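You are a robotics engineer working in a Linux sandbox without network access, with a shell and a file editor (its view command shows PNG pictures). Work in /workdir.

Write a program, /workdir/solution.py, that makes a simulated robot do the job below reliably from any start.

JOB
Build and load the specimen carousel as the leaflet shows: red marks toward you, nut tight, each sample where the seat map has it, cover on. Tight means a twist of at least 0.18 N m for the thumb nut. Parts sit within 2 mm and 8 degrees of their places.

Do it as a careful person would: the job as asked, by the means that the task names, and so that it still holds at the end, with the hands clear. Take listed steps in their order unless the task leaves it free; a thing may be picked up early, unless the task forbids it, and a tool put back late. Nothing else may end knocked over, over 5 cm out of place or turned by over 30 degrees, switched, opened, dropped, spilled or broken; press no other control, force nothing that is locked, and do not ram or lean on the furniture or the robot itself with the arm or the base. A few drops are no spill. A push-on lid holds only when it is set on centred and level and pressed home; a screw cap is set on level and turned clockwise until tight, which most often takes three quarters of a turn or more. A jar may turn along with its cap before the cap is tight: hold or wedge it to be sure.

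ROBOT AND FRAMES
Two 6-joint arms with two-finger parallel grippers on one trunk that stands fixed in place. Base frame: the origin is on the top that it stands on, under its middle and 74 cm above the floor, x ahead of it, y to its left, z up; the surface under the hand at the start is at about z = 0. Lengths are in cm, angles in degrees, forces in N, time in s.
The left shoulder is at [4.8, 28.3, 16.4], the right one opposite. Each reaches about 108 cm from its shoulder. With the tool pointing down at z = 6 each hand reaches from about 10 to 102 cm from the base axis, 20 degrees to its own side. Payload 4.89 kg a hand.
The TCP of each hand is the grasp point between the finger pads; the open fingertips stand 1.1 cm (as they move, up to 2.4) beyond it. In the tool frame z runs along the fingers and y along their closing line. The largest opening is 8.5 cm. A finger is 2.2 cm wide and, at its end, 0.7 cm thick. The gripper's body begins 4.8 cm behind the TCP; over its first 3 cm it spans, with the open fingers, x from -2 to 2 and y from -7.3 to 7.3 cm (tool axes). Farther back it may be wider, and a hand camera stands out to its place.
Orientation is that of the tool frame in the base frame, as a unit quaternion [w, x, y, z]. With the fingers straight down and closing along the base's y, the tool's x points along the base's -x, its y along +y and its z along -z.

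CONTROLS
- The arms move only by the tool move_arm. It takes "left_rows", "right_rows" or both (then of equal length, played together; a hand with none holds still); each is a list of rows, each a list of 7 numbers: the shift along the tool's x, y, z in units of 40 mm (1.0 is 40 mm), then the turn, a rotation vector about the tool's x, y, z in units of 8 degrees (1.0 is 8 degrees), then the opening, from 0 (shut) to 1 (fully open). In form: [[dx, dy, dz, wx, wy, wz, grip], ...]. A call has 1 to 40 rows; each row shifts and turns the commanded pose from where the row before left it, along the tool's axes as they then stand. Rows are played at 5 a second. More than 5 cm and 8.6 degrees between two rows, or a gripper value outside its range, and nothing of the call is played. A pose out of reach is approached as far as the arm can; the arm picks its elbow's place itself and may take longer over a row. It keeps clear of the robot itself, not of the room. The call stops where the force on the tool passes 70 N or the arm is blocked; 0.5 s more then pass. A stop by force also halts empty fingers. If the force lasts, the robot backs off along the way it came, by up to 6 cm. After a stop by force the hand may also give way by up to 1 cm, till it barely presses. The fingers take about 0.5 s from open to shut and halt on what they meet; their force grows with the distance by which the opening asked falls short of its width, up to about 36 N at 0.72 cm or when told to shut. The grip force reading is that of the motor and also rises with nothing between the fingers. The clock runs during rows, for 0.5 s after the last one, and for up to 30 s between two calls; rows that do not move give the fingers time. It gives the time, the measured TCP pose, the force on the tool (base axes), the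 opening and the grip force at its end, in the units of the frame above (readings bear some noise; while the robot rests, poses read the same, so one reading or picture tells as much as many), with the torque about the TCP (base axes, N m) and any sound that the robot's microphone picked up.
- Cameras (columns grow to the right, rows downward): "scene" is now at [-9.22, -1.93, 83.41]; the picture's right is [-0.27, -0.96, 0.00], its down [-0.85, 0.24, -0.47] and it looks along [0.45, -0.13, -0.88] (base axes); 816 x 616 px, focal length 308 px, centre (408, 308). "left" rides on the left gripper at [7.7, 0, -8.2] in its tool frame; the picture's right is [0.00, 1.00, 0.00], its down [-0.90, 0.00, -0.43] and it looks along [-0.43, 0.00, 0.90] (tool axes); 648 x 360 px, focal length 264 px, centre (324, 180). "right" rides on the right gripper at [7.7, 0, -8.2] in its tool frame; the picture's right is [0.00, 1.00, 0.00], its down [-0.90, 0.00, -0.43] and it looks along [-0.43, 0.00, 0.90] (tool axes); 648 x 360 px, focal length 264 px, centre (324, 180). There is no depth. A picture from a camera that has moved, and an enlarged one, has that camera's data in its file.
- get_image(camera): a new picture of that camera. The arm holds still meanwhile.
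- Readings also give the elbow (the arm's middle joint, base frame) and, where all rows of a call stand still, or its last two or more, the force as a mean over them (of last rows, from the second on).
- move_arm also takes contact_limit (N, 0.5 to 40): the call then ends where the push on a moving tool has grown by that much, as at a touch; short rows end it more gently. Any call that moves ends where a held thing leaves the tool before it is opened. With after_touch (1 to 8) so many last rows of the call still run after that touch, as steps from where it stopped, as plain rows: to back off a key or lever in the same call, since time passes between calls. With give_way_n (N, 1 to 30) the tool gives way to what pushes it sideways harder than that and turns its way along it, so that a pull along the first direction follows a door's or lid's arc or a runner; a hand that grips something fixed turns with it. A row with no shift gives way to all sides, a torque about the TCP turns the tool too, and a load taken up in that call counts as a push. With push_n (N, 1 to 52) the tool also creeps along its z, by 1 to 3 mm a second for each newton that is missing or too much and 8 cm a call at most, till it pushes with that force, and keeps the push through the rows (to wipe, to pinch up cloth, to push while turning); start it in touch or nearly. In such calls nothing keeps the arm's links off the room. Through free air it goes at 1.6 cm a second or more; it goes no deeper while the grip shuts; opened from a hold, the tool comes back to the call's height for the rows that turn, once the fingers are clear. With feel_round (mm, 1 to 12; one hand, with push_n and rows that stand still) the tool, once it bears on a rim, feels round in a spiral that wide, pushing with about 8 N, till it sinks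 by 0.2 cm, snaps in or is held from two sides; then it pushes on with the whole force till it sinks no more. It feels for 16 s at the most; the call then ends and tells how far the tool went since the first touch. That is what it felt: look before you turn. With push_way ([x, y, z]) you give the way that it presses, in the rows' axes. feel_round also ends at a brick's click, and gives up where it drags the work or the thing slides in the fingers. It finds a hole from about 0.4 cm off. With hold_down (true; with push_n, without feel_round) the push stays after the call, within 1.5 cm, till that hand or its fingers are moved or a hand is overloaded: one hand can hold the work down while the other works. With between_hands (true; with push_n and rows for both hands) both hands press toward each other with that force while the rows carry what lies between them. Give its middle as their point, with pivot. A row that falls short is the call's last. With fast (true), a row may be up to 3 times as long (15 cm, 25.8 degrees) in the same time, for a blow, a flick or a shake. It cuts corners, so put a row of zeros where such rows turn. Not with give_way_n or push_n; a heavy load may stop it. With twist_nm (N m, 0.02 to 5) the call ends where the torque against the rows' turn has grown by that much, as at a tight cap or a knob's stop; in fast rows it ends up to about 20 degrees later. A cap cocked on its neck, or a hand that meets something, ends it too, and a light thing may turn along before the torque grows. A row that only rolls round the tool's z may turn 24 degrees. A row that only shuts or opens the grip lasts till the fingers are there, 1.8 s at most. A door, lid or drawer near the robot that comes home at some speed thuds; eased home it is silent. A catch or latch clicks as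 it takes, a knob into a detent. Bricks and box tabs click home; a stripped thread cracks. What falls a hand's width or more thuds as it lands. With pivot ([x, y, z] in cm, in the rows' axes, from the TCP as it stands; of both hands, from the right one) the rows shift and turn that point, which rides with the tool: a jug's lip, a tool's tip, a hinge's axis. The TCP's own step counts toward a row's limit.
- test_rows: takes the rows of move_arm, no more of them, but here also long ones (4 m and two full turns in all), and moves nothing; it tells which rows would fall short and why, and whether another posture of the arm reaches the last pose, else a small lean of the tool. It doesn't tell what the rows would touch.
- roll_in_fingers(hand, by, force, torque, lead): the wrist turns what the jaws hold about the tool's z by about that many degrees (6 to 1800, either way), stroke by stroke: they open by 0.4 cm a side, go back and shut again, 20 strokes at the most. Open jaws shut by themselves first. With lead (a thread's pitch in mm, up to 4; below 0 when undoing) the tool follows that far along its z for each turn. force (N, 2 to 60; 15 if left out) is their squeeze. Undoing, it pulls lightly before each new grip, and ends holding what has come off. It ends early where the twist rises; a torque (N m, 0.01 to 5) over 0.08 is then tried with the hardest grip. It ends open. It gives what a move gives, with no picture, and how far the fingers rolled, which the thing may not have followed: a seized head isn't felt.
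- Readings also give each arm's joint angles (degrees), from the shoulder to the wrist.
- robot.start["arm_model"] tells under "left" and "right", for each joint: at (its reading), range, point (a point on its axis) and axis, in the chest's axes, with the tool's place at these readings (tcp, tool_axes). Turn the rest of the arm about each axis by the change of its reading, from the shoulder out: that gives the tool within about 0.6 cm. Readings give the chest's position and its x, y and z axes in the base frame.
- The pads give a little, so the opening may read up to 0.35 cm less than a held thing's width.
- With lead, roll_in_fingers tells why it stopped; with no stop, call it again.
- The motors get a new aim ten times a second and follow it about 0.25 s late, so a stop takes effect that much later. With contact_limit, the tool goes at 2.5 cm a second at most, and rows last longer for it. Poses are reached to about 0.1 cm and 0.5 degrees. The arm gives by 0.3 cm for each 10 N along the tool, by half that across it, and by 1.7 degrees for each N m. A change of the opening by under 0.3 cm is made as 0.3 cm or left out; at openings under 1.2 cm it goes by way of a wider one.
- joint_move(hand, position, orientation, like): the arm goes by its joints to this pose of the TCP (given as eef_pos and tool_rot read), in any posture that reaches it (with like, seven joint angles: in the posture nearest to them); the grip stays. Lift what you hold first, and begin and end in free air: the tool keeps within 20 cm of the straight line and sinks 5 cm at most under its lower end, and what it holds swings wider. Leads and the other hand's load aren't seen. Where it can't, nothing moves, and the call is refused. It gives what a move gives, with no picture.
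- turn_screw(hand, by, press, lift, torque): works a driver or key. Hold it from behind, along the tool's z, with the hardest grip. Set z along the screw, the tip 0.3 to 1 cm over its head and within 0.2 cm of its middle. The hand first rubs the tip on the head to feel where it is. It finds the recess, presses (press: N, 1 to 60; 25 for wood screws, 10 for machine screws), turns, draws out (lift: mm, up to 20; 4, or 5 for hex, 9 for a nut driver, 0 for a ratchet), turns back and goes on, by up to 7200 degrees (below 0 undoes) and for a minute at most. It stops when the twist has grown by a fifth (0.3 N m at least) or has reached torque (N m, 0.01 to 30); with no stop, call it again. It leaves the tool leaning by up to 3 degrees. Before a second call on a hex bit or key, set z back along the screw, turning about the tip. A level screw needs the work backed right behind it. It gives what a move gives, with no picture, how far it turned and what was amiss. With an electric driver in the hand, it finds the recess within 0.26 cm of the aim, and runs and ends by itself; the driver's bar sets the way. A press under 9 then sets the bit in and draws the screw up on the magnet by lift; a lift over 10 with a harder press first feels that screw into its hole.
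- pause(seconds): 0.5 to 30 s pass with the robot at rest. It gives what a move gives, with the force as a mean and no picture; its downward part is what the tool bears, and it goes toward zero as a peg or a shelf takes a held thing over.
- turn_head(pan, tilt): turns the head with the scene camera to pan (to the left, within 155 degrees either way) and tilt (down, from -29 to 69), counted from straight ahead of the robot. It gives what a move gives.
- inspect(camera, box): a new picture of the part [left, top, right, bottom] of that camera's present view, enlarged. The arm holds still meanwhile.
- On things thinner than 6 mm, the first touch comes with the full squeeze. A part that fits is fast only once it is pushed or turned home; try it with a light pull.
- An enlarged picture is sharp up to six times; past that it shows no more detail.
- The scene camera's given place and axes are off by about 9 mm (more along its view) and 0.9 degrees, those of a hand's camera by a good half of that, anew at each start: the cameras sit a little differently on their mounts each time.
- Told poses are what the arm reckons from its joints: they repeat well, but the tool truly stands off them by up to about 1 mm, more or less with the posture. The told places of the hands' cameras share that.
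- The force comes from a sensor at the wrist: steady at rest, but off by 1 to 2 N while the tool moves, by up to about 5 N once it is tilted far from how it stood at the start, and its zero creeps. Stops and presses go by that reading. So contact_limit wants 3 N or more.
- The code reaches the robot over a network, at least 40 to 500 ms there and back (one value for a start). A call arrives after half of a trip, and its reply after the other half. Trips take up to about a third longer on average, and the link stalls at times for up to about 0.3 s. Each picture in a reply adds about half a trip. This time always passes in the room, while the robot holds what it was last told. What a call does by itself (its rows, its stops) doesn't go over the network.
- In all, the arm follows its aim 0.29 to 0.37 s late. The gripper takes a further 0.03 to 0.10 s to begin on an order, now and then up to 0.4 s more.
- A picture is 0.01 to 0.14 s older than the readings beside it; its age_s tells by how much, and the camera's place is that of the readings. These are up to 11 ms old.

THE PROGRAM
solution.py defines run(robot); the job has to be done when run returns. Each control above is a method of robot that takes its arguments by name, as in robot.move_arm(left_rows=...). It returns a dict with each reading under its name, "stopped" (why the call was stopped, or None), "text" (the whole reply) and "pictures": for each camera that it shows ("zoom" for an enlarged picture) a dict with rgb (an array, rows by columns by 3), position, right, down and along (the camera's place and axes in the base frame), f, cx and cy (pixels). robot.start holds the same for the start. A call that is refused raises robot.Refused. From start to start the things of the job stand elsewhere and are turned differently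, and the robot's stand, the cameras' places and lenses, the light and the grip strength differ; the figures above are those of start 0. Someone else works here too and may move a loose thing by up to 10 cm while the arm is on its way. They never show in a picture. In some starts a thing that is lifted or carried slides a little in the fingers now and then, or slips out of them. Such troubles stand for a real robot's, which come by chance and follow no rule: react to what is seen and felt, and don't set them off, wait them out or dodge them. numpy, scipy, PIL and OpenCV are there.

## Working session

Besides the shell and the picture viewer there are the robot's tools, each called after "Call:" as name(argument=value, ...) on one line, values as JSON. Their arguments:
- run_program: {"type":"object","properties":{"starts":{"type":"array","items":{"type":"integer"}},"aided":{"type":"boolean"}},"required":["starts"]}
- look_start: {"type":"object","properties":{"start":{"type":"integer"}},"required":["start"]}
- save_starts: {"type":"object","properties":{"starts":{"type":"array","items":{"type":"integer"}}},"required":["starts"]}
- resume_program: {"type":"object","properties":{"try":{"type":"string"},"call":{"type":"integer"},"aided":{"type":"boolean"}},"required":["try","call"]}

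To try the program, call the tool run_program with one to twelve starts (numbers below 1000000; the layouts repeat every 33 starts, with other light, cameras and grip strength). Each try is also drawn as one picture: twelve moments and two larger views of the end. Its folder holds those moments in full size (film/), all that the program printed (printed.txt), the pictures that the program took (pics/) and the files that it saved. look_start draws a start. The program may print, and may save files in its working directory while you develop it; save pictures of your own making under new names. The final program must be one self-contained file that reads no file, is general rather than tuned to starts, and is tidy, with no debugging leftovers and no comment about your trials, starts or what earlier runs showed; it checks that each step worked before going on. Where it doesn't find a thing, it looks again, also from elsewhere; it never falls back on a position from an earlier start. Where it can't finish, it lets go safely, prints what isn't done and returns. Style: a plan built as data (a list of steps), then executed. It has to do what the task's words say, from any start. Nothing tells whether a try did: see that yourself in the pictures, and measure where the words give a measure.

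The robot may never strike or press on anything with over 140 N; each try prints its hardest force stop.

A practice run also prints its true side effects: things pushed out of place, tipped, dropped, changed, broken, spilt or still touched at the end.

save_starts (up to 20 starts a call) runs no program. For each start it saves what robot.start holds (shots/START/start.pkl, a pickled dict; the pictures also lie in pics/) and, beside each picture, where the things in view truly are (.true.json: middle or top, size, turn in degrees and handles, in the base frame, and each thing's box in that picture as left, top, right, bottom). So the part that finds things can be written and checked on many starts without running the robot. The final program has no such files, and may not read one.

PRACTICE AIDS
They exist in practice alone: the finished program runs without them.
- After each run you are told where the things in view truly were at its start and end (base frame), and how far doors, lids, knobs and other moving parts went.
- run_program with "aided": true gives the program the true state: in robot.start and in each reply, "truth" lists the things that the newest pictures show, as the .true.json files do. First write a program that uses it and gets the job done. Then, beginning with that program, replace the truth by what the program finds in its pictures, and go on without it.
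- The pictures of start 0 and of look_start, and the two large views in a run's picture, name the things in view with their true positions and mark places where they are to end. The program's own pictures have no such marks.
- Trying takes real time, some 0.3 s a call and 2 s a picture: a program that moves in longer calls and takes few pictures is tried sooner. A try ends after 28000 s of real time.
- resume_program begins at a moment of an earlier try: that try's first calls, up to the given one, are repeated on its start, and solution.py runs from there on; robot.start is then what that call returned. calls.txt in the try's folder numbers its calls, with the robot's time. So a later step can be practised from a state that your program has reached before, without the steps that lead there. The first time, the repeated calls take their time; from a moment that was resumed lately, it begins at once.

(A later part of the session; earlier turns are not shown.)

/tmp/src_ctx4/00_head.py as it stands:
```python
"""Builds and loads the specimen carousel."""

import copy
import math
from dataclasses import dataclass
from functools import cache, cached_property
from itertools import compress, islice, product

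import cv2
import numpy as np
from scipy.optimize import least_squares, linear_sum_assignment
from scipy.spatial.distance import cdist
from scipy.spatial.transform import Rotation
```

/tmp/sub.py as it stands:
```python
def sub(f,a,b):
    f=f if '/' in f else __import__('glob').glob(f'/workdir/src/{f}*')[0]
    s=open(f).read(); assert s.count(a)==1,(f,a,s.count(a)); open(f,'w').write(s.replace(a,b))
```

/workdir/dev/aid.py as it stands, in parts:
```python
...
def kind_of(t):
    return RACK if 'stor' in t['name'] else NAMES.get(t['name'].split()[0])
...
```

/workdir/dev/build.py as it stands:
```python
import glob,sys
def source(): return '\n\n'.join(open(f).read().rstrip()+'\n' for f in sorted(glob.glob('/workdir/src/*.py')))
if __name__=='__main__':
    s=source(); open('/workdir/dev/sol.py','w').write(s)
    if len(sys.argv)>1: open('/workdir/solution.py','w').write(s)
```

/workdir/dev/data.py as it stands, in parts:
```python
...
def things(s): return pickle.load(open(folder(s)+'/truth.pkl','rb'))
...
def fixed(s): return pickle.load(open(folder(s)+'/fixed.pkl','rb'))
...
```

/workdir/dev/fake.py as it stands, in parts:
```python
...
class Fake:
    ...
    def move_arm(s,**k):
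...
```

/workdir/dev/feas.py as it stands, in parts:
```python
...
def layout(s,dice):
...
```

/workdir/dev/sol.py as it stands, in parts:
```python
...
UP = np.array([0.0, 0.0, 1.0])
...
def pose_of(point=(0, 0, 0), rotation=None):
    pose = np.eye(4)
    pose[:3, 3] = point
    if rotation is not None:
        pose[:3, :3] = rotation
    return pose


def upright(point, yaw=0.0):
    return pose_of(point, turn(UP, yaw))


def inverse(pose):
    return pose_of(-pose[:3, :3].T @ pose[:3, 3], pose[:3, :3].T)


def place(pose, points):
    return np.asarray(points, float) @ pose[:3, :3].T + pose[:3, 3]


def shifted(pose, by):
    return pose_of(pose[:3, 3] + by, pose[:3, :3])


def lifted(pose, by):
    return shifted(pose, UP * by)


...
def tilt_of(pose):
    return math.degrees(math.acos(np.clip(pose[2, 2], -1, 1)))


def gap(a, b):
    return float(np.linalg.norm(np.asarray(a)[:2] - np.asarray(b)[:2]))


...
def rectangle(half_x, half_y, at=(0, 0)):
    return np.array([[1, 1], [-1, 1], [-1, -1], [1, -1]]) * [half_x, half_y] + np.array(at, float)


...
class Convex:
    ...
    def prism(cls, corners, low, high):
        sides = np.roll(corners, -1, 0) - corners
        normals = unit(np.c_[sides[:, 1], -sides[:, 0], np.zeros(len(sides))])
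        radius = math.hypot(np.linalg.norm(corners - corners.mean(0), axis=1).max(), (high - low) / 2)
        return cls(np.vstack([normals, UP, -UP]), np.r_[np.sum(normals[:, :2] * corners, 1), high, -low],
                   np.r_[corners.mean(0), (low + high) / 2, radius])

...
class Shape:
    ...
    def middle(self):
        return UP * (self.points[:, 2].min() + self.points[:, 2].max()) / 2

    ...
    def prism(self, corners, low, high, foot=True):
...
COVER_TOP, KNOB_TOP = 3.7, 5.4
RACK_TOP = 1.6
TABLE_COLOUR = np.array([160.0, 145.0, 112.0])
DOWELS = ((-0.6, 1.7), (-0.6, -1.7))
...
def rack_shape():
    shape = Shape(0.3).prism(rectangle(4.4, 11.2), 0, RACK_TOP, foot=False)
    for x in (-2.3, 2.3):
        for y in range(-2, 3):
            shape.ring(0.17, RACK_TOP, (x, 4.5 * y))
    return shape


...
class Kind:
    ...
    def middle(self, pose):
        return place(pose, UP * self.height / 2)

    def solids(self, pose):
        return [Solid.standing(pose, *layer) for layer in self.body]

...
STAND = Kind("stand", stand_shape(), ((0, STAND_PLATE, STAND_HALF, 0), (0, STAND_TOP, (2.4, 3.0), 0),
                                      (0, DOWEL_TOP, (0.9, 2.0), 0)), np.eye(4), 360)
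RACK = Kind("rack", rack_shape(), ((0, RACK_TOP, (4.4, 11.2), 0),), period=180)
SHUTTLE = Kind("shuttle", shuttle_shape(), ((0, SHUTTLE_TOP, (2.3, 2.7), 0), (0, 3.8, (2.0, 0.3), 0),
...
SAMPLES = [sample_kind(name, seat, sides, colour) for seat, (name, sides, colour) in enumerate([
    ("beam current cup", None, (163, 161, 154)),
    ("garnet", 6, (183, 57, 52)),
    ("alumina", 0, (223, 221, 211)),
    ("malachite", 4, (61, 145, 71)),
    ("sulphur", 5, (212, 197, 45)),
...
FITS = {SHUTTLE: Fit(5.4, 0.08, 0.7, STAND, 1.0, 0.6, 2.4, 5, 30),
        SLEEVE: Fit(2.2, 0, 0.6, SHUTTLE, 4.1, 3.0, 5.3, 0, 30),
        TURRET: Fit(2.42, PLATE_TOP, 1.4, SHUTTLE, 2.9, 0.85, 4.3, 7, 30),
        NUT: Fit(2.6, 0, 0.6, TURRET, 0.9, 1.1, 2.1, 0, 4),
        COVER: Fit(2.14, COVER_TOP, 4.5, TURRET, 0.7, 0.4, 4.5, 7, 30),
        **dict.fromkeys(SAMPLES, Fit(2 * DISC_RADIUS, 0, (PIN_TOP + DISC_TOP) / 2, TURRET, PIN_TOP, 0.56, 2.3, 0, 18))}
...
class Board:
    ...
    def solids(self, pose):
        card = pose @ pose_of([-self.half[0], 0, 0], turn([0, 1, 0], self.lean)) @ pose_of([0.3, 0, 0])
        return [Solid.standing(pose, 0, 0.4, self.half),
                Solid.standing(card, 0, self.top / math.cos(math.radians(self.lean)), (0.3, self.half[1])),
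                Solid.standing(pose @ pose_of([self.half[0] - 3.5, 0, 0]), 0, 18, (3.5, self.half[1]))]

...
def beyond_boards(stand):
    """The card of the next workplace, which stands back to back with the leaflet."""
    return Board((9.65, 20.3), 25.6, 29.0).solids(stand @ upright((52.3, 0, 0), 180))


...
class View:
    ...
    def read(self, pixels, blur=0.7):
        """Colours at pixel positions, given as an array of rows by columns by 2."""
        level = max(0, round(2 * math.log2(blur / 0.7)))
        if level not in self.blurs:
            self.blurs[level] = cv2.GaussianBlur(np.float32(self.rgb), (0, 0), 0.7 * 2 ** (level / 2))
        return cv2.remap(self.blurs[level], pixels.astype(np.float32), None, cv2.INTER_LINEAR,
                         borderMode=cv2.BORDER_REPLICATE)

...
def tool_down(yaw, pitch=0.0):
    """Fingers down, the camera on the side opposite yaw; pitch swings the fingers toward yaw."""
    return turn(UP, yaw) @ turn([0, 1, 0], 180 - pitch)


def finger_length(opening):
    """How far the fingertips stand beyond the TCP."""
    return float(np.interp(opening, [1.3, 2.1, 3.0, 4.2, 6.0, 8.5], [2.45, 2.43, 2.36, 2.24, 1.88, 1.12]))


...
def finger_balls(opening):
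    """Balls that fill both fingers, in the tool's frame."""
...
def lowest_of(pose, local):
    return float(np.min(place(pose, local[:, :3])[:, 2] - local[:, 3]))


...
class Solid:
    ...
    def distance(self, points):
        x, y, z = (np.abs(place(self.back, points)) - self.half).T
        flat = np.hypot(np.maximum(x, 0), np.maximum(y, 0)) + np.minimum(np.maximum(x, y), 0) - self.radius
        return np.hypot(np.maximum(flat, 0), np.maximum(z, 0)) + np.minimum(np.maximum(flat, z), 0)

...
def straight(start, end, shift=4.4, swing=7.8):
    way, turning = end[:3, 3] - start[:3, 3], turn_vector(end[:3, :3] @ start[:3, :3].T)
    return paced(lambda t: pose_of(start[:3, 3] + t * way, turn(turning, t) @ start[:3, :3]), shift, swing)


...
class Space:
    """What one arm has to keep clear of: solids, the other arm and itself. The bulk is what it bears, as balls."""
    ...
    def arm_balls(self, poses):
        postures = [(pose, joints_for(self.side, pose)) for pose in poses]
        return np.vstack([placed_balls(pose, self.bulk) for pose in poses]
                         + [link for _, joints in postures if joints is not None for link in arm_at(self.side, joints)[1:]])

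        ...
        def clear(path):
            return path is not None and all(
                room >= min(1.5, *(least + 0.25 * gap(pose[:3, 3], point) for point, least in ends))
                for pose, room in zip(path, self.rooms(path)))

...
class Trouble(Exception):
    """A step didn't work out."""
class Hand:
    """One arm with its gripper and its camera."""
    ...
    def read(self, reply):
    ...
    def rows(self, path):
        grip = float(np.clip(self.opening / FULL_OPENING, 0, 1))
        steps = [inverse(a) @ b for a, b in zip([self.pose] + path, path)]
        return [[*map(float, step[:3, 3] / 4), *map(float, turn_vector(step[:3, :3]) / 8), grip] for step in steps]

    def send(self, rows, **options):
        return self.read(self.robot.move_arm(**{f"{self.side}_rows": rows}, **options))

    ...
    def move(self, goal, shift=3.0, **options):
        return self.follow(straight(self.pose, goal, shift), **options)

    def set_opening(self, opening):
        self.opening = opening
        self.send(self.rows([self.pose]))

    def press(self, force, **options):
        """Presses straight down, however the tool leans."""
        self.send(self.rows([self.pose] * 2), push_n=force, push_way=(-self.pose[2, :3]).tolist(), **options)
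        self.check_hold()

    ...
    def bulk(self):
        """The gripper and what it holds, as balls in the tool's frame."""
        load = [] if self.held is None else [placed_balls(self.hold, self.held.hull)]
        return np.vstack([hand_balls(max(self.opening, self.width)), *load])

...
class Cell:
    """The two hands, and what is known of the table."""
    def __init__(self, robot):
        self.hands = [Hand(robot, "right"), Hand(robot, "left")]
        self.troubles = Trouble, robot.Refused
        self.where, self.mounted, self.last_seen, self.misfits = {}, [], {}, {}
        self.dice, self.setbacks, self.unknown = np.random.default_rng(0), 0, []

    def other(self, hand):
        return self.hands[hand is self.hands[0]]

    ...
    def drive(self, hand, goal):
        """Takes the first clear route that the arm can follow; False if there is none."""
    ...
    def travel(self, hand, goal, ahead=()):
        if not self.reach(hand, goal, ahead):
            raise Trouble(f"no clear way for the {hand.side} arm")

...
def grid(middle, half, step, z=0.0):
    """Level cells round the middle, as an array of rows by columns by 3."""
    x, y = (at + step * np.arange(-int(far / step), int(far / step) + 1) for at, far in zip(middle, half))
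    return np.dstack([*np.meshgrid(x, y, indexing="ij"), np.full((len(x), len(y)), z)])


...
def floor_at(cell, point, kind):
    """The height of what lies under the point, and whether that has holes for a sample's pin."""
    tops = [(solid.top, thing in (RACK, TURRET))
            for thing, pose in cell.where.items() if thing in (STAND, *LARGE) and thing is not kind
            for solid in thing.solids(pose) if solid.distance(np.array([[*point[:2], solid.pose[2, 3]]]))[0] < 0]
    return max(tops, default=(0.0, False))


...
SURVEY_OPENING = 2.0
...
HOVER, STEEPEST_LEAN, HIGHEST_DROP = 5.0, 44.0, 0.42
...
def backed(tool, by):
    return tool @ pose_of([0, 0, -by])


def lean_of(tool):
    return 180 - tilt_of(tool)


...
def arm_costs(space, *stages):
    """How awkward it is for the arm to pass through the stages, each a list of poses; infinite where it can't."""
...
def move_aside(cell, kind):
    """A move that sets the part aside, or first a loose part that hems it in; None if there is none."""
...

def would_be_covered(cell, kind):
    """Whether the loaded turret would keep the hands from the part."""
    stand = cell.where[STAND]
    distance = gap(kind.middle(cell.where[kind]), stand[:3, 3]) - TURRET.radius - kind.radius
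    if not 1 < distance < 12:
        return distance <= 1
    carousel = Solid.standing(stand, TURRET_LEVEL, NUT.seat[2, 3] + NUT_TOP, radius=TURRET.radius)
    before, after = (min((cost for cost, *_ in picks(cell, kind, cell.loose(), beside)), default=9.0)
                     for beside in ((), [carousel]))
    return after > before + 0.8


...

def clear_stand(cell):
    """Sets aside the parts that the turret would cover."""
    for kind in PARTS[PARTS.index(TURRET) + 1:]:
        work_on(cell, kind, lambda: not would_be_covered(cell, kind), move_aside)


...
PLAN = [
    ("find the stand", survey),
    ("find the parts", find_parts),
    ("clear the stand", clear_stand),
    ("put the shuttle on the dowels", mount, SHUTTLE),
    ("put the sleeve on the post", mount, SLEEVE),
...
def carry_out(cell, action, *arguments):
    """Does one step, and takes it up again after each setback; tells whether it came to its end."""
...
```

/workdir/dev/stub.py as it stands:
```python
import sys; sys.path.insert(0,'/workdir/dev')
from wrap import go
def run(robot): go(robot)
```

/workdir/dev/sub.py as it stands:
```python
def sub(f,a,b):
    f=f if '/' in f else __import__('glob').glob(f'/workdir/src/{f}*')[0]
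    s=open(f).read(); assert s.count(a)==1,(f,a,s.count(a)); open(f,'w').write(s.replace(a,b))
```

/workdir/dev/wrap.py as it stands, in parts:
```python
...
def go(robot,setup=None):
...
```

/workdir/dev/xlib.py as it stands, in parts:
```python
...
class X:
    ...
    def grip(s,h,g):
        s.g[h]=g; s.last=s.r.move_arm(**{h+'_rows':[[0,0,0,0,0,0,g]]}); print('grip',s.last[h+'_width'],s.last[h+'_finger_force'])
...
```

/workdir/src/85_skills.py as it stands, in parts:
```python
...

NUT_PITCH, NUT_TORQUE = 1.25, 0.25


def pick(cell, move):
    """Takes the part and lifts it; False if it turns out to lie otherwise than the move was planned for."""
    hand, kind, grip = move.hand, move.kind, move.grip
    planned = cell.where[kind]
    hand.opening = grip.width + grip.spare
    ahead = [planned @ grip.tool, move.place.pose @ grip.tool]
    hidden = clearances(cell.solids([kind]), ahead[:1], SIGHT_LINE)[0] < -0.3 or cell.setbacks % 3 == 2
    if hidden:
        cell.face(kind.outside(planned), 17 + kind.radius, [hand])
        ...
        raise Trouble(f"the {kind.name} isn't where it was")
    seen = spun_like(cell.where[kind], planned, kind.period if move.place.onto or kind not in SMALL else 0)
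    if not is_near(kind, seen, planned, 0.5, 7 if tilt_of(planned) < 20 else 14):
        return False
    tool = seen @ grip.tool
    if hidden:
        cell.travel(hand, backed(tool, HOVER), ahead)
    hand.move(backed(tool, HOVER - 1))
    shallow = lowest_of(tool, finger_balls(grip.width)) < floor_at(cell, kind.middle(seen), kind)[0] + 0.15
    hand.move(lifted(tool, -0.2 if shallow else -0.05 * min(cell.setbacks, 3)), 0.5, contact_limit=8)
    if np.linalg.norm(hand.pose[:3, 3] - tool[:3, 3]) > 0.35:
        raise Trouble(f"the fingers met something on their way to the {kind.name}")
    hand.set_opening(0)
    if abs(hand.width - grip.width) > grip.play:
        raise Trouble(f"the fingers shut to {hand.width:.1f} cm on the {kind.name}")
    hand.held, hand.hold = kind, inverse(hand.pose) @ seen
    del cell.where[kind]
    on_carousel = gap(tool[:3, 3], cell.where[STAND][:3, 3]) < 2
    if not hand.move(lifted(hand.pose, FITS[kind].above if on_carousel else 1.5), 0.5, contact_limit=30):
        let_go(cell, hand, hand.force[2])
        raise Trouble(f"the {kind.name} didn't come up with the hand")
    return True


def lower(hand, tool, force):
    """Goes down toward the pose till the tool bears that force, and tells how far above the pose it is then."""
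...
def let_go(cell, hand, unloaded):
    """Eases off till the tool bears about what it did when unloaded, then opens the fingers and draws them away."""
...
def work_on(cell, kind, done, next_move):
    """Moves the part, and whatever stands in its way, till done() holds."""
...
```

```bash
cd /workdir/runs; sed -n '/put the beam current cup in seat 1/,/put the garnet in seat 2/p' 034_start86/log.txt | cut -c1-150; echo; grep -A14 "MOVE carnelian" 034_start41/log.txt | cut -c1-150 | head -40; echo; grep -A5 "MOVE.*1.9\]" 032_start37/log.txt | cut -c1-150
```

```text
[639] ## Done: put the beam current cup in seat 1
[639] MOVE garnet left [4.4 8.3 0.9] tilt 43 pitch 90 cost 5.0 -> [36. 33.  0.]
[644] examine v069_egarnet d [ 0.19 -0.21  0.  ] r [29.5 -3.1 24.8] ag 0.86 tilt 41 garn:1.1 grap:3.9
[644] MOVE garnet left [4.8 7.6 0.9] tilt 41 pitch 41 cost 2.9 -> rack
[650] examine v070_egarnet d [-0.04 -0.01 -0.  ] r [ 0.   0.2 -0.3] ag 0.88 tilt 41 garn:1.2 grap:3.8
[665] hold v071_hgarnet tool-frame d [ 0.07 -0.06 -0.11] r [ 0.9 -0.  -1. ] ag 0.88 w 1.89
[665] measure v072_mrack d [ 0.05  0.16 -0.04] r [-0.   0.   0.8] ag 0.75
[670] lower 0.28 xy [-0.06 -0.  ] F [-1.2 -1.3 -0.3]
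[672] hold v073_hgarnet tool-frame d [ 0.01  0.01 -0.02] r [ 0.1 -0.2  1.5] ag 0.86 w 1.89
[672] measure v074_mrack d [ 0.14  0.1  -0.11] r [-0.   0.   0.7] ag 0.75
[677] lower 0.42 xy [-0.01  0.  ] F [-1.4 -1.9  0. ]
[680] hold v075_hgarnet tool-frame d [-0.01 -0.01  0.01] r [ 0.2  0.  -1.7] ag 0.88 w 1.89
[680] measure v076_mrack d [ 0.21  0.13 -0.1 ] r [-0.   0.   0.7] ag 0.80
[685] lower 0.39 xy [ 0.03 -0.01] F [-0.4 -0.9  0. ]
[687] ## Setback: the garnet doesn't go in
[694] lower 0.10 xy [ 0.03 -0.  ] F [0.7 0.1 0.4]
[697] MOVE garnet left [35.5 32.   1. ] tilt 42 pitch 0 cost 0.5 -> turret
[701] examine v077_egarnet d [ 0.07  0.12 -0.11] r [-5.2 -0.3  4.3] ag 0.85 tilt 40 garn:0.7 grap:4.5
[708] ## Setback: the fingers shut to 1.4 cm on the garnet
[712] MOVE garnet left [35.6 32.   0.9] tilt 40 pitch 0 cost 0.8 -> turret
[716] examine v078_egarnet d [-0.1  -0.28  0.01] r [-0.4  1.2 -0.5] ag 0.85 tilt 42 garn:0.6 alum:4.7
[734] hold v079_hgarnet tool-frame d [-0.05 -0.04 -0.03] r [-1.3 -0.5  0.3] ag 0.87 w 1.82
[734] measure v080_mturret d [ 0.01 -0.06  0.03] r [-0.  -0.   0.4] ag 0.75
[739] lower -0.03 xy [ 0.03 -0.01] F [-0.9  2.2  7.6]
[742] measure v081_mgarnet d [-0.02  0.05  0.05] r [-0.   0.3 -0.2] ag 0.86
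[742] ## Done: put the garnet in seat 2

[969] MOVE carnelian right [13.3 31.   1. ] tilt 0 pitch 12 cost 1.4 -> turret
[978] examine v127_ecarnelian d [-0.02  0.04  0.  ] r [-0.  -0.   0.2] ag 0.91 tilt 0 carn:0.4 rhod:3.4
[992] hold v128_hcarnelian tool-frame d [ 0.12  0.07 -0.12] r [-2.2  0.4 -0.2] ag 0.87 w 1.88
[992] measure v129_mturret d [-0.03  0.02  0.1 ] r [-0.  -0.  -1.4] ag 0.75
[992] ## Setback: the carnelian sits badly in the fingers
[998] lower 0.08 xy [ 0.02 -0.02] F [0.6 0.1 1.3]
[1001] MOVE carnelian right [12.5  8.   1.1] tilt 13 pitch 0 cost 0.0 -> turret
[1007] examine v130_ecarnelian GONE beam:3.7 alum:4.1
[1007] ## Setback: the carnelian isn't where it was
[1007] explore ['carnelian'] [12.5  8.   1.1]
[1014] found [('carnelian', [14.8, 8.2, 1.0], 105)]
[1014] MOVE carnelian right [14.8  8.2  1. ] tilt 105 pitch 81 cost 0.4 -> [12.  9.  0.]
[1020] examine v133_ecarnelian d [ 0.06 -0.05  0.04] r [0.8 1.1 0.2] ag 0.72 tilt 106 carn:0.3 garn:2.9
[1043] lower 0.17 xy [-0.07  0.01] F [ 0.6 -0.1  1.2]
[1046] MOVE carnelian right [12.4  8.   1. ] tilt 43 pitch 12 cost 1.4 -> turret
[1050] examine v134_ecarnelian d [-0.04  0.18 -0.18] r [ 2.4 -5.2  2.4] ag 0.85 tilt 41 carn:0.4 rhod:3.5
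[1066] hold v135_hcarnelian tool-frame d [ 0.07  0.03 -0.09] r [0.8 0.3 1.1] ag 0.89 w 1.88
[1066] measure v136_mturret d [0.   0.05 0.09] r [-0.   0.  -1.6] ag 0.77
[1071] lower -0.16 xy [-0.03  0.07] F [-1.5  2.7  7.5]
[1075] measure v137_mcarnelian d [-0.02  0.02  0.04] r [0.4 0.3 0.6] ag 0.79
[1075] ## Done: put the carnelian in seat 9
[1075] MOVE fluorite right [38.8 -8.8  1. ] tilt 0 pitch 0 cost 0.0 -> turret
[1080] examine v138_efluorite d [0.02 0.04 0.  ] r [-0.  -0.  -0.2] ag 0.90 tilt 0 fluo:0.2 alum:5.2
[1095] hold v139_hfluorite tool-frame d [ 0.08  0.17 -0.03] r [ 1.7 -1.6  0.6] ag 0.84 w 1.88
[1095] measure v140_mturret d [-0.01  0.04  0.13] r [-0.  -0.  -0.9] ag 0.73
[1100] lower -0.17 xy [0.02 0.02] F [-1.3 -0.9  6.7]
[1104] measure v141_mfluorite d [ 0.01  0.01 -0.02] r [ 2.1  0.6 -0.5] ag 0.84
[1104] ## Done: put the fluorite in seat 10
[1107] measure v142_mturret d [0.04 0.01 0.11] r [ 0.  -0.  -2.4] ag 0.69

[468] MOVE beam current cup left [24.2 17.9  1.9] tilt 0 pitch 0 cost 0.5 -> turret
[471] examine v044_ebeamcurrent d [ 0.06  0.09 -0.  ] r [ 0.  0. -0.] ag 0.83 tilt 0 beam:0.1 alum:2.1
[483] hold v045_hbeamcurrent tool-frame d [0.01 0.06 0.06] r [0.  1.9 0. ] ag 0.90 w 1.89
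[483] measure v046_mturret d [ 0.03  0.02 -0.02] r [-0.   0.   0.7] ag 0.77
[488] lower -0.08 xy [-0.03  0.01] F [-1.2  0.6  8.4]
[492] measure v047_mbeamcurrent d [-0.01  0.01  0.05] r [0.3 1.4 0. ] ag 0.68
--
[539] MOVE garnet right [28.8 17.9  1.9] tilt 0 pitch 0 cost 0.5 -> turret
[542] examine v056_egarnet d [-0.01  0.11  0.04] r [ 0.   0.  -1.5] ag 0.83 tilt 0 garn:0.4 alum:4.1
[556] hold v057_hgarnet tool-frame d [ 0.08 -0.09 -0.03] r [ 0.3 -1.5 -0.7] ag 0.85 w 1.89
[556] measure v058_mturret d [ 0.1  -0.    0.02] r [ 0.   0.  -0.2] ag 0.77
[560] lower 0.51 xy [ 0.01 -0.02] F [ 0.4  0.2 -0.8]
[567] STOP right stopped in row 2 (right hand): it sank and bears again, or is held from two sides; the commanded pose is now the measured one w 1.89
```

```bash
cd /workdir; cat > solution.py <<'E'
import numpy as np
def T(r):
    t=r.get('truth'); t=t.get('things') if isinstance(t,dict) else t
    return [(x['name'][:8],x['centre']) for x in t or () if x['name'].startswith(('sulph','stub stor'))]
def run(robot):
    r=robot.pause(seconds=1); print(r['left_eef_pos'],r['left_wrist_force'],r['left_ft_torque'],r['left_width'])
    for i in range(9):
        r=robot.move_arm(left_rows=[[0,0,-(.15 if i<6 else .5)/4,0,0,0,0]]+[[0]*7]*3)
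        print(r['left_eef_pos'],r['left_wrist_force'],r['left_ft_torque'],r['left_width'],T(robot.get_image(camera='left')))
E
```

```text
(no output)
```

Call:
resume_program(try="034_start67", call=276, aided=true)

```text
start 67: the program ran to its end; ended at 644 s after 19 calls; force stops 0; side effects: none; picture: runs/035_start67/film.png
truly, at the start (base frame, cm): stage shuttle middle [41.7, -10.7, 2.8], turned 6.0 degrees; height sleeve middle [29.0, -27.3, 0.6], turned -5.0 degrees; stub turret middle [25.5, -38.7, 1.0], turned 14.0 degrees; beam current cup middle [36.2, 19.5, 1.0], turned -102.0 degrees; garnet sample middle [25.5, -22.4, 1.0], turned -138.0 degrees; alumina sample middle [40.9, 20.8, 1.0], turned 106.0 degrees; malachite sample middle [35.6, 28.8, 1.0], turned -59.0 degrees; sulphur sample middle [26.5, 9.5, 1.9], turned 177.0 degrees; graphite sample middle [38.3, -2.2, 1.0], turned 163.0 degrees; carnelian sample middle [43.6, -2.3, 1.0], turned 43.0 degrees; fluorite sample middle [27.2, -0.4, 1.0], turned -109.0 degrees; dust cover middle [40.0, 7.5, 2.7], turned -90.0 degrees; thumb nut middle [34.8, -21.5, 0.6], turned 72.0 degrees; leaflet middle [57.4, -19.5, 13.3], turned -90.0 degrees; seat map middle [57.5, 17.8, 12.8], turned -90.0 degrees; leaflet middle [78.6, -9.5, 13.3], turned 90.0 degrees
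truly, at the end (base frame, cm): stage shuttle middle [25.5, -9.5, 6.3], turned -90.0 degrees; stub turret middle [25.5, -9.5, 7.1], turned -92.0 degrees; beam current cup middle [21.2, -9.4, 7.2], turned -160.0 degrees; garnet sample middle [21.9, -11.9, 7.2], turned -150.0 degrees; alumina sample middle [24.0, -13.6, 7.2], turned 90.0 degrees; malachite sample middle [26.7, -13.6, 7.2], turned -93.0 degrees; sulphur sample middle [28.4, 9.5, 1.9], turned 141.0 degrees; graphite sample middle [38.3, -2.2, 1.0], turned 163.0 degrees; rhodonite sample middle [23.0, 4.9, 1.9], turned -98.0 degrees; azurite sample middle [13.4, -12.9, 1.0], turned 82.0 degrees; carnelian sample middle [43.6, -2.3, 1.0], turned 43.0 degrees; fluorite sample middle [27.1, 2.9, 1.9], turned -153.0 degrees; dust cover middle [40.0, 7.5, 2.7], turned -90.0 degrees; thumb nut middle [25.5, -9.5, 8.7], turned 64.0 degrees; stub storage block middle [29.2, 11.9, 0.8], turned -117.0 degrees; seat map middle [57.5, 17.8, 12.8], turned -90.0 degrees
[26.44, 9.55, 4.02] [0.0, 0.3, 3.2] [-0.06, 0.01, -0.03] 1.89
[26.43, 9.56, 4.05] [0.2, 0.4, -2.1] [-0.03, 0.04, 0.06] 1.89 [('sulphur ', [26.6, 9.6, 1.9]), ('stub sto', [26.6, 12.2, 0.8])]
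[26.45, 9.56, 4.13] [0.1, 0.3, -2.9] [-0.03, 0.03, 0.04] 1.89 [('sulphur ', [26.6, 9.6, 1.9]), ('stub sto', [26.6, 12.2, 0.9])]
[26.41, 9.55, 4.29] [-0.1, 0.4, -3.1] [-0.04, 0.0, 0.02] 1.89 [('sulphur ', [26.6, 9.6, 2.0]), ('stub sto', [26.6, 12.2, 0.9])]
[26.42, 9.53, 4.44] [0.4, 0.0, -3.1] [-0.01, 0.04, -0.07] 1.48 [('sulphur ', [26.8, 9.5, 1.9]), ('stub sto', [27.0, 12.1, 0.8])]
[26.42, 9.53, 4.6] [0.0, 0.6, -3.1] [-0.1, 0.11, 0.18] 1.52 [('sulphur ', [27.0, 9.5, 2.0]), ('stub sto', [27.2, 12.1, 0.9])]
[26.37, 9.53, 4.73] [0.0, 0.3, -3.9] [-0.08, 0.03, 0.04] 1.52 [('sulphur ', [27.5, 9.5, 2.0]), ('stub sto', [28.0, 12.1, 0.9])]
[26.41, 9.52, 5.34] [-0.1, 0.4, 0.4] [-0.05, -0.01, -0.02] 0.0 [('sulphur ', [28.4, 9.5, 1.9]), ('stub sto', [29.2, 11.9, 0.8])]
[26.41, 9.54, 5.86] [0.3, 0.4, 0.5] [-0.05, 0.04, -0.02] 0.0 [('sulphur ', [28.3, 9.5, 1.9]), ('stub sto', [29.2, 11.9, 0.8])]
[26.4, 9.53, 6.32] [0.2, 0.1, 0.4] [0.0, 0.03, -0.02] 0.0 [('sulphur ', [28.4, 9.5, 1.9]), ('stub sto', [29.2, 11.9, 0.8])]
```

```bash
cd /workdir; cp dev/stub.py solution.py; cd dev; export OMP_NUM_THREADS=1 OPENBLAS_NUM_THREADS=1; sed -n 1,40p data.py | cut -c1-170; grep -n "MOVE" ../runs/032_start37/log.txt | cut -c1-120
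```

```text
from dbg import *
import os
def folder(s): return [d for d in sorted(glob.glob(f'/workdir/runs/02[123]_start{s}')) if os.path.exists(d+'/truth.pkl')][-1]
def things(s): return pickle.load(open(folder(s)+'/truth.pkl','rb'))
def tiles(s,i): return [loadv(f) for f in sorted(glob.glob(f'{folder(s)}/s{i}_*.pkl'))]
def standviews(s,side): return [loadv(f'{folder(s)}/c{side}_{j}') for j in range(4)]
def fingerview(s,side): return loadv(f'{folder(s)}/f{side}')
def fixed(s): return pickle.load(open(folder(s)+'/fixed.pkl','rb'))
CAL=pickle.load(open('/workdir/dev/cal.pkl','rb'))
def _unused(s):
    st=CAL[s,'left'][1]; out=[]
    for i in range(4):
        V=tiles(s,i)
        for v in V: v.mount=CAL[s,v.extra[0]][0]
        out.append(Sighting(V,work_area(st,3)))
    return st,out
6:[178] MOVE shuttle right [14.7  5.5  2.8] tilt 0 pitch 0 cost 0.0 -> stand
13:[218] MOVE sleeve right [10.8 -5.2  0.6] tilt 0 pitch 0 cost 0.0 -> shuttle
20:[244] MOVE turret left [ 32.2 -26.6   1.1] tilt 0 pitch 0 cost 0.0 -> shuttle
27:[281] MOVE thumb nut left [39.6 -7.7  0.6] tilt 0 pitch 0 cost 0.0 -> turret
35:[468] MOVE beam current cup left [24.2 17.9  1.9] tilt 0 pitch 0 cost 0.5 -> turret
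42:[492] MOVE garnet right [16.  34.2  1. ] tilt 0 pitch 24 cost 2.0 -> rack
54:[539] MOVE garnet right [28.8 17.9  1.9] tilt 0 pitch 0 cost 0.5 -> turret
63:[570] MOVE alumina right [ 37.4 -15.3   1. ] tilt 0 pitch 0 cost 0.0 -> turret
70:[595] MOVE malachite right [41.2 21.9  1. ] tilt 0 pitch 0 cost 0.0 -> turret
77:[622] MOVE sulphur right [37.5 34.   1. ] tilt 0 pitch 0 cost 0.0 -> turret
86:[658] MOVE graphite right [22.2 -4.6  1. ] tilt 0 pitch 0 cost 0.0 -> turret
93:[684] MOVE rhodonite left [42.  42.8  1. ] tilt 0 pitch 0 cost 0.0 -> turret
100:[716] MOVE azurite left [ 27.4 -12.1   1. ] tilt 0 pitch 0 cost 0.0 -> turret
107:[745] MOVE carnelian right [13.9 29.1  1. ] tilt 0 pitch 12 cost 1.2 -> turret
114:[805] MOVE fluorite right [40.7 14.2  1. ] tilt 0 pitch 0 cost 0.0 -> turret
135:[841] MOVE cover right [39.   3.6  2.7] tilt 0 pitch 0 cost 0.0 -> turret
```

```bash
cd /workdir/dev; export OMP_NUM_THREADS=1 OPENBLAS_NUM_THREADS=1; python3 - <<'E'
from data import *
from aid import kind_of
for s in range(33):
    try: T=things(s); F=fixed(s)
    except Exception as e: print(s,'?',e); continue
    T=list(T.values()) if isinstance(T,dict) else T
    rack=[t for t in T if 'stor' in t['name']]
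    if not rack: print(s,'no rack'); continue
    R=upright([*rack[0]['centre'][:2],0],rack[0]['yaw']+90)
    for t in T:
        if t is rack[0] or kind_of(t) is None: continue
        q=place(inverse(R),np.array(t['centre'],float))
        if abs(q[0])<5.6 and abs(q[1])<12.4: print(s,t['name'],q.round(2),t['foot_top_z'],'rack',rack[0]['centre'],rack[0]['yaw'])
E
grep -h "^\[.*MOVE.*1.9\]" ../runs/03[234]*/log.txt | wc -l; head -8 ../runs/032_start37/log.txt | cut -c1-200
```

```text
1 sulphur sample [ 0.35 -2.61  1.9 ] [0.9, 2.9] rack [26.1, 12.1, 0.8] -89.0
4 beam current cup [-2.3 -9.   1.9] [0.9, 2.9] rack [26.5, 27.0, 0.8] -90.0
9 beam current cup [ -3.5 -12.3   1. ] [0.0, 2.1] rack [26.5, 17.0, 0.8] -90.0
28 sulphur sample [2.27 8.99 1.9 ] [0.9, 2.9] rack [20.9, 12.1, 0.8] -87.0
30 sulphur sample [2.37 9.   1.9 ] [0.9, 2.9] rack [21.9, 13.3, 0.8] -96.0
32 rhodonite sample [-3.32 -5.48  1.9 ] [0.9, 2.9] rack [24.0, 15.3, 0.8] -93.0
26
[45] ## Done: find the stand
[45] explore ['rack', 'shuttle', 'sleeve'] [25.5  5.5  0. ]
[178] found []
[178] ## Done: find the parts
[178] ## Done: clear the stand
[178] MOVE shuttle right [14.7  5.5  2.8] tilt 0 pitch 0 cost 0.0 -> stand
[199] examine v028_eshuttle d [-0.06  0.15  0.  ] r [-0.  -0.  -0.5] ag 0.81 tilt 0 
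[209] hold v029_hshuttle tool-frame d [ 0.02 -0.05  0.02] r [-0.1  0.  -0.1] ag 0.86 w 5.4
```

```bash
cd /workdir/dev; export OMP_NUM_THREADS=1 OPENBLAS_NUM_THREADS=1; cat ../src/00_head.py; sed -n 95,160p ../src/40_arm.py; cat fake.py feas.py
```

```text
"""Builds and loads the specimen carousel."""

import copy
import math
from contextlib import suppress
from dataclasses import dataclass
from functools import cache, cached_property
from itertools import compress, islice, product, takewhile, zip_longest

import cv2
import numpy as np
from scipy.optimize import least_squares, linear_sum_assignment
from scipy.spatial.distance import cdist
from scipy.spatial.transform import Rotation
    return np.vstack([finger_balls(opening), GRIPPER_BODY])


def placed_balls(pose, local):
    return np.c_[place(pose, local[:, :3]), local[:, 3]]


def grown(spheres, by):
    return np.c_[spheres[:, :3], spheres[:, 3] + by]


def lowest_of(pose, local):
    return float(np.min(place(pose, local[:, :3])[:, 2] - local[:, 3]))


def ball_gap(one, other):
    return float(np.min(cdist(one[:, :3], other[:, :3]) - one[:, 3:] - other[:, 3]))


class Solid:
    """An obstacle: a box about the pose, grown round its upright edges by radius."""

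    def __init__(self, pose, half, radius=0.0):
        self.pose, self.back, self.half, self.radius = pose, inverse(pose), np.array(half, float), radius
        self.top = pose[2, 3] + np.abs(pose[2, :3]) @ self.half + radius * math.hypot(*pose[2, :2])

    @classmethod
    def standing(cls, pose, low, high, half=(0, 0), radius=0.0):
        return cls(pose @ pose_of(UP * (low + high) / 2), [*half, (high - low) / 2], radius)

    def distance(self, points):
        x, y, z = (np.abs(place(self.back, points)) - self.half).T
        flat = np.hypot(np.maximum(x, 0), np.maximum(y, 0)) + np.minimum(np.maximum(x, y), 0) - self.radius
        return np.hypot(np.maximum(flat, 0), np.maximum(z, 0)) + np.minimum(np.maximum(flat, z), 0)

    def blocker(self, grown=0.0):
        spokes = circle(1, 12) @ turn(UP, 15)[:2, :2]
        outline = spokes * (self.radius + 1e-3) + np.sign(spokes) * self.half[:2]
        return Convex.prism(outline if self.radius else rectangle(*self.half[:2]), -self.half[2], self.half[2]).placed(
            self.pose, grown)


def solid_gaps(solids, spheres):
    """How far each ball is from the nearest solid."""
    return np.min([solid.distance(spheres[:, :3]) for solid in solids], axis=0) - spheres[:, 3]


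def clearances(solids, poses, local):
    """The gap that the balls leave at each pose. Solids that lie wholly below them don't count."""
    poses = np.array(poses)
    points = np.einsum("nij,mj->nmi", poses[:, :3, :3], local[:, :3]) + poses[:, None, :3, 3]
    lowest, least = np.min(points[..., 2] - local[:, 3], 1), np.full(len(poses), 3.0)
    reach = np.max(np.linalg.norm(local[:, :3], axis=1) + local[:, 3])
    for solid in solids:
        near = (solid.top > lowest - 0.03) & (solid.distance(poses[:, :3, 3]) < reach + 3)
        if near.any():
            gaps = solid.distance(points[near].reshape(-1, 3)).reshape(near.sum(), -1) - local[:, 3]
            least[near] = np.minimum(least[near], gaps.min(1))
    return least


TABLE = Solid.standing(np.eye(4), -20, 0, (200, 200))
MAST = [Solid.standing(np.eye(4), 0, 4.4, radius=5.0), Solid.standing(np.eye(4), 0, 9, radius=4.2),
        Solid.standing(pose_of([-2, 0, 0]), 9, 11, (8.8, 2.0), 0.5),
        Solid.standing(pose_of([-1, 0, 10], turn([0, 1, 0], -13.3)), 0, 25, radius=2.7),
        Solid.standing(pose_of([-7.5, 0, 0]), 30, 72, (2, 0), 2.8),
from dbg import *
class Fake:
    class Refused(Exception): pass
    def __init__(s,n):
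        s.start=pickle.load(open(f'/workdir/shots/{n}/start.pkl','rb')); s.st={k:v for k,v in s.start.items() if k!='pictures'}; s.rows=0
    def move_arm(s,**k):
        for side in ('left','right'):
            if side+'_rows' not in k: continue
            p=pose_of(s.st[side+'_eef_pos'],Rotation.from_quat(np.roll(s.st[side+'_tool_rot'],-1)).as_matrix())
            for r in k[side+'_rows']:
                assert np.linalg.norm(r[:3])*4<=5 and np.linalg.norm(r[3:6])*8<=8.6,r
                p=p@pose_of(np.array(r[:3])*4,turn(np.array(r[3:6])*8)); s.rows+=1
            s.st[side+'_eef_pos']=p[:3,3]; s.st[side+'_tool_rot']=np.roll(Rotation.from_matrix(p[:3,:3]).as_quat(),1); s.st[side+'_width']=r[6]*8.5
            j=joints_for(side,p); assert j is not None,(side,show(p)); s.st[side+'_joint angles']=np.insert(j,2,0)
        return dict(s.st)
    def test_rows(s,**k): return {}
    def inspect(s,camera,box): return {'pictures':{'zoom':s.start['pictures'][camera]}}
"""offline: plans the whole job on the truth of each layout with a kinematic robot"""
from data import *
from fake import Fake
import sol,time
Fake.get_image=lambda s,camera:{'pictures':{camera:next(v for k,v in s.start['pictures'].items() if k!='scene')}}
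TILTED={}
def layout(s,dice):
    W={}; st=CAL[s,'left'][1]; W[STAND]=st
    for n,t in things(s).items():
        k=kind_of(t); yaw=t['yaw']+90
        if k is None:
            if gap(t['centre'],st[:3,3])<50: 
                b=LEAFLET if t['name']=='leaflet' else SEAT_MAP; y=yaw_of(st)+wrap(yaw-yaw_of(st),180); W[b]=upright([*t['centre'][:2],0],y)
            continue
        if t['tilt']<5: W[k]=upright([*t['centre'][:2],t['foot_top_z'][0]],yaw)
        else: W[k]=k.laid(turn(bearing(dice.uniform(0,360)),t['tilt'])@turn(UP,dice.uniform(0,360)),np.array(t['centre'],float),0)
    for k in SAMPLES:
        for n in range(50):
            if tilt_of(W[k])<5 or solid_gaps([so for o in W if o is not k for so in o.solids(W[o])],placed_balls(W[k],k.hull)).min()>-.05: break
            W[k]=swung(W[k],k.middle(W[k]),turn(UP,dice.uniform(0,360)))
    return W
def do(C,m,log):
    if m is None: raise Trouble("no way")
    h,k,g,sp=m.hand,m.kind,m.grip,m.place; tool=C.where[k]@g.tool; h.opening=g.width+g.spare; r0=h.robot.rows; o0=C.other(h).pose
    C.travel(h,backed(tool,HOVER),[tool,sp.pose@g.tool]); h.move(tool); h.held,h.hold=k,inverse(g.tool); p=C.where.pop(k); h.opening=g.width; h.move(lifted(h.pose,1.5))
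    put=sp.pose@g.tool; pickle.dump((lookout(k,sp,put),put),open("/tmp/goal.pkl","wb")); C.travel(h,lookout(k,sp,put),[put]); h.move(put); h.held=None; C.where[k]=sp.pose; h.move(backed(h.pose,3))
    if sp.onto is None and k.is_sample: C.where[k]=k.laid(turn(unit(np.cross(UP,sp.pose[:3,2])),(41 if tilt_of(sp.pose)<60 else 107)-tilt_of(sp.pose))@sp.pose[:3,:3],k.middle(sp.pose),0)
    if sp.onto not in (None,RACK): C.mounted.append(k)
    odd=sp.onto in (None,RACK) or g.pitch or abs(g.cost)>0
    log.append(f"{k.name[:4]}{h.side[0].upper()}"+(f"[t{tilt_of(p):.0f} p{g.pitch:.0f} c{g.cost:.1f}>{sp.onto.name[:4] if sp.onto else 'tab'}]" if odd else '')+('*' if C.other(h).pose is not o0 and gap(C.other(h).pose[:3,3],o0[:3,3])>1 else ''))
for a in sys.argv[1:]:
    s=int(a); t0=time.process_time(); R=Fake(s%33); C=Cell(R); C.where=layout(s%33,np.random.default_rng(s)); C.unknown=beyond_boards(C.where[STAND]); log=[]
    try:
        for h in C.hands: h.opening=2; h.move(lifted(h.pose,max(1,40-h.pose[2,3])))
        for k in PARTS[3:]:
            for n in range(5):
                if not would_be_covered(C,k): break
                do(C,move_aside(C,k),log)
        for k in PARTS:
            for n in range(7):
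                if k in C.mounted: break
                do(C,move_toward_seat(C,k),log)
            else: raise Trouble('loop '+k.name)
        withdraw(C)
    except Trouble as e: dump_state(C,f"/tmp/feas_{s}.pkl"); log.append(f'TROUBLE {e} {k.name} {k.middle(C.where[k]).round(1) if k in C.where else ""}')
    print(s,f'cpu {time.process_time()-t0:.0f} rows {R.rows}',' '.join(log),flush=True)
```

```bash
cd /workdir/dev; export OMP_NUM_THREADS=1 OPENBLAS_NUM_THREADS=1; cat > /tmp/e1.py <<'E'
import sys; sys.path.insert(0,'/workdir/dev')
from sub import sub
sub('00','from contextlib import suppress','from contextlib import contextmanager, nullcontext, suppress')
sub('20','RACK_TOP = 1.6\n','RACK_HALF, RACK_TOP = (4.4, 11.2), 1.6\n')
sub('20','prism(rectangle(4.4, 11.2), 0, RACK_TOP','prism(rectangle(*RACK_HALF), 0, RACK_TOP')
sub('20','((0, RACK_TOP, (4.4, 11.2), 0),)','((0, RACK_TOP, RACK_HALF, 0),)')
sub('55','''        self.dice, self.setbacks, self.unknown = np.random.default_rng(0), 0, []
''','''        self.dice, self.setbacks, self.unknown, self.handled = np.random.default_rng(0), 0, [], set()
''')
sub('80','''def would_be_covered(cell, kind):''','''def may_sit_tight(cell, kind):
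    """Whether the part is a sample that was found with its pin in the rack."""
    pose = cell.where[kind]
    sunk = pose[2, 3] < floor_at(cell, pose[:3, 3], kind)[0] - 0.4
    return kind.is_sample and kind not in cell.handled and tilt_of(pose) < 5 and sunk


def bearings_on_rack(cell, hand, tool):
    """Poses in which the other hand can hold the rack down against a pull on the tool, the surest first."""
    helper, rack = cell.other(hand), cell.where[RACK]
    pulled = place(inverse(rack) @ tool, UP * finger_length(hand.width))
    points = grid((0, 0), np.subtract(RACK_HALF, 1.2), 1.0, RACK_TOP + 0.3).reshape(-1, 3)
    leverage = np.min([(RACK_HALF + side * points[:, :2]) / (RACK_HALF + side * pulled[:2]) for side in (-1, 1)], (0, 2))
    turns = [pose_of(rotation=tool_down(yaw, pitch)) for yaw in range(0, 360, 30) for pitch in (-36, -24, 24, 36)]
    turns = [backed(turned, finger_length(helper.opening)) for turned in turns]
    turns = [lifted(turned, -lowest_of(turned, helper.bulk())) for turned in turns]
    space = Space(helper.side, helper.bulk(), cell.solids([RACK]), cell.space(hand).arm_balls([hand.pose, tool]))
    for point in points[np.argsort(-leverage)]:
        if gap(point, pulled) > 5:
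            poses = np.array([shifted(turned, place(rack, point)) for turned in turns])
            costs = arm_costs(space, poses, backed(poses, 4))
            if np.isfinite(costs.min()):
                yield poses[costs.argmin()]


def would_be_covered(cell, kind):''')
sub('85','''def pick(cell, move):''','''@contextmanager
def rack_held_down(cell, hand, tool):
    helper = cell.other(hand)
    helper.opening = SURVEY_OPENING
    pose = next((pose for pose in islice(bearings_on_rack(cell, hand, tool), 5) if cell.drive(helper, backed(pose, 4))), None)
    if pose is None:
        raise Trouble("the other hand can't get at the rack")
    helper.move(pose)
    helper.press(HOLDING_FORCE, hold_down=True)
    try:
        yield
    finally:
        helper.move(backed(helper.pose, 5), 1.0)


def grasp(cell, hand, kind, grip, pose):
    """Goes down on the part from just above, shuts the fingers on it and lifts it clear."""
    tool = pose @ grip.tool
    shallow = lowest_of(tool, finger_balls(grip.width)) < floor_at(cell, kind.middle(pose), kind)[0] + 0.15
    hand.move(lifted(tool, -0.2 if shallow else -0.05 * min(cell.setbacks, 3)), 0.5, contact_limit=8)
    if np.linalg.norm(hand.pose[:3, 3] - tool[:3, 3]) > 0.35:
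        raise Trouble(f"the fingers met something on their way to the {kind.name}")
    hand.set_opening(0)
    if abs(hand.width - grip.width) > grip.play:
        raise Trouble(f"the fingers shut to {hand.width:.1f} cm on the {kind.name}")
    hand.held, hand.hold = kind, inverse(hand.pose) @ pose
    del cell.where[kind]
    on_carousel = gap(tool[:3, 3], cell.where[STAND][:3, 3]) < 2
    if not hand.move(lifted(hand.pose, FITS[kind].above if on_carousel else 1.8), 0.5, contact_limit=30):
        let_go(cell, hand, hand.force[2])
        raise Trouble(f"the {kind.name} didn't come up with the hand")
    cell.handled.add(kind)


def pick(cell, move):''')
s=open('/workdir/src/85_skills.py').read()
a=s.index('    shallow = lowest_of(tool, finger_balls(grip.width)) < floor_at(cell, kind.middle(seen)'); b=s.index('    return True\n\n\ndef lower')
s=s[:a]+'''    with rack_held_down(cell, hand, tool) if may_sit_tight(cell, kind) else nullcontext():
        grasp(cell, hand, kind, grip, seen)
'''+s[b:]
s=s.replace('NUT_PITCH, NUT_TORQUE = 1.25, 0.25','NUT_PITCH, NUT_TORQUE, HOLDING_FORCE = 1.25, 0.25, 35')
open('/workdir/src/85_skills.py','w').write(s)
sub('90','''def clear_stand(cell):''','''def loosen_samples(cell):
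    """Moves the samples that stand in the rack to other holes, while there is room for both hands."""
    for kind in SAMPLES:
        work_on(cell, kind, lambda: not may_sit_tight(cell, kind), move_aside)


def clear_stand(cell):''')
sub('90','''    ("clear the stand", clear_stand),''','''    ("loosen the samples in the rack", loosen_samples),
    ("clear the stand", clear_stand),''')
E
python3 /tmp/e1.py; python3 build.py; cat > /tmp/t3.py <<'E'
import sys; sys.path.insert(0,'/workdir/dev'); sys.argv=sys.argv[:1]
from feas import *
for s in (1,4,28,30,32):
    R=Fake(s); C=Cell(R); C.where=layout(s,np.random.default_rng(s)); C.unknown=beyond_boards(C.where[STAND])
    for h in C.hands: h.opening=2; h.move(lifted(h.pose,max(1,40-h.pose[2,3])))
    for k in SAMPLES:
        if may_sit_tight(C,k):
            m=move_aside(C,k); h=m.hand; tool=C.where[k]@m.grip.tool; h.opening=m.grip.width+m.grip.spare
            C.travel(h,backed(tool,HOVER),[tool]); h.move(backed(tool,4)); t=time.time(); o=C.other(h)
            for p in islice(bearings_on_rack(C,h,tool),2):
                inv=inverse(C.where[RACK])
                print(s,k.name,h.side,place(inv,tool[:3,3]).round(1),'helper',place(inv@p,UP*2.43).round(1),round(lean_of(p)),round(time.time()-t,1),C.drive(o,backed(p,4)))
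E
python3 /tmp/t3.py
```

```text
1 sulphur right [ 0.4 -2.6  4.2] helper [-1.   5.   2.5] 36 0.7 True
1 sulphur right [ 0.4 -2.6  4.2] helper [-2.   5.   2.5] 36 0.8 True
4 beam current cup right [-2.3 -9.   4.2] helper [ 0.  -1.   2.5] 36 0.9 True
4 beam current cup right [-2.3 -9.   4.2] helper [-1.   0.   2.5] 36 1.0 True
32 rhodonite right [-3.3 -5.5  4.2] helper [0.  2.  2.5] 36 0.6 True
32 rhodonite right [-3.3 -5.5  4.2] helper [0.  3.  2.5] 36 0.9 True
```

```bash
cd /workdir/dev; export OMP_NUM_THREADS=1 OPENBLAS_NUM_THREADS=1; cat > /tmp/e1.py <<'E'
import sys; sys.path.insert(0,'/workdir/dev')
from sub import sub
sub('80','''            totals = costs + arm_costs(space, tools, backed(tools, HOVER))
''','''            totals = costs + arm_costs(space, tools, backed(tools, HOVER))
            if may_sit_tight(cell, kind) and (hand.side == "left") != (pose[1, 3] > cell.where[RACK][1, 3]):
                totals += 2
''')
sub('80','''    pose = cell.where[kind]
    sunk = pose[2, 3] < floor_at(cell, pose[:3, 3], kind)[0] - 0.4
    return kind.is_sample and kind not in cell.handled and tilt_of(pose) < 5 and sunk
''','''    pose = cell.where[kind]
    return (kind.is_sample and kind not in cell.handled and tilt_of(pose) < 5 and RACK in cell.where
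            and RACK.solids(cell.where[RACK])[0].distance(pose[None, :3, 3])[0] < -0.4)
''')
E
python3 /tmp/e1.py; python3 build.py; python3 /tmp/t3.py; cat > ../solution.py <<'E'
import sys; sys.path.insert(0,'/workdir/dev')
from wrap import go
import sol
def part(robot):
    f=sol.Hand.follow
    def slow(h,path,**o):
        if o.get('contact_limit')==30 and h.held:
            for p in sol.straight(h.pose,path[-1],.25):
                r=h.send(h.rows([p])); print(h.pose[:3,3].round(2),h.force,h.width,r[sol.Cell.other(C,h).side+'_wrist_force'],h.stopped and h.stopped[:50])
            return True
        return f(h,path,**o)
    sol.Hand.follow=slow
    global C
    C=cell=sol.Cell(robot)
    for name,*step in sol.PLAN[:3]: sol.carry_out(cell,*step)
def run(robot): go(robot,part)
E
```

```text
1 sulphur right [ 0.4 -2.6  4.2] helper [-1.   5.   2.5] 36 0.7 True
1 sulphur right [ 0.4 -2.6  4.2] helper [-2.   5.   2.5] 36 0.8 True
4 beam current cup right [-2.3 -9.   4.2] helper [ 0.  -1.   2.5] 36 0.8 True
4 beam current cup right [-2.3 -9.   4.2] helper [-1.   0.   2.5] 36 1.0 True
28 sulphur left [2.3 9.  4.2] helper [ 1.  -0.   2.5] 36 1.0 True
28 sulphur left [2.3 9.  4.2] helper [ 2.  -0.   2.5] 36 1.1 True
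30 sulphur left [2.4 9.  4.2] helper [-0.   1.   2.5] 36 0.7 True
30 sulphur left [2.4 9.  4.2] helper [ 1.  -0.   2.5] 36 1.2 True
32 rhodonite right [-3.3 -5.5  4.2] helper [0.  2.  2.5] 36 0.6 True
32 rhodonite right [-3.3 -5.5  4.2] helper [0.  3.  2.5] 36 0.8 True
```

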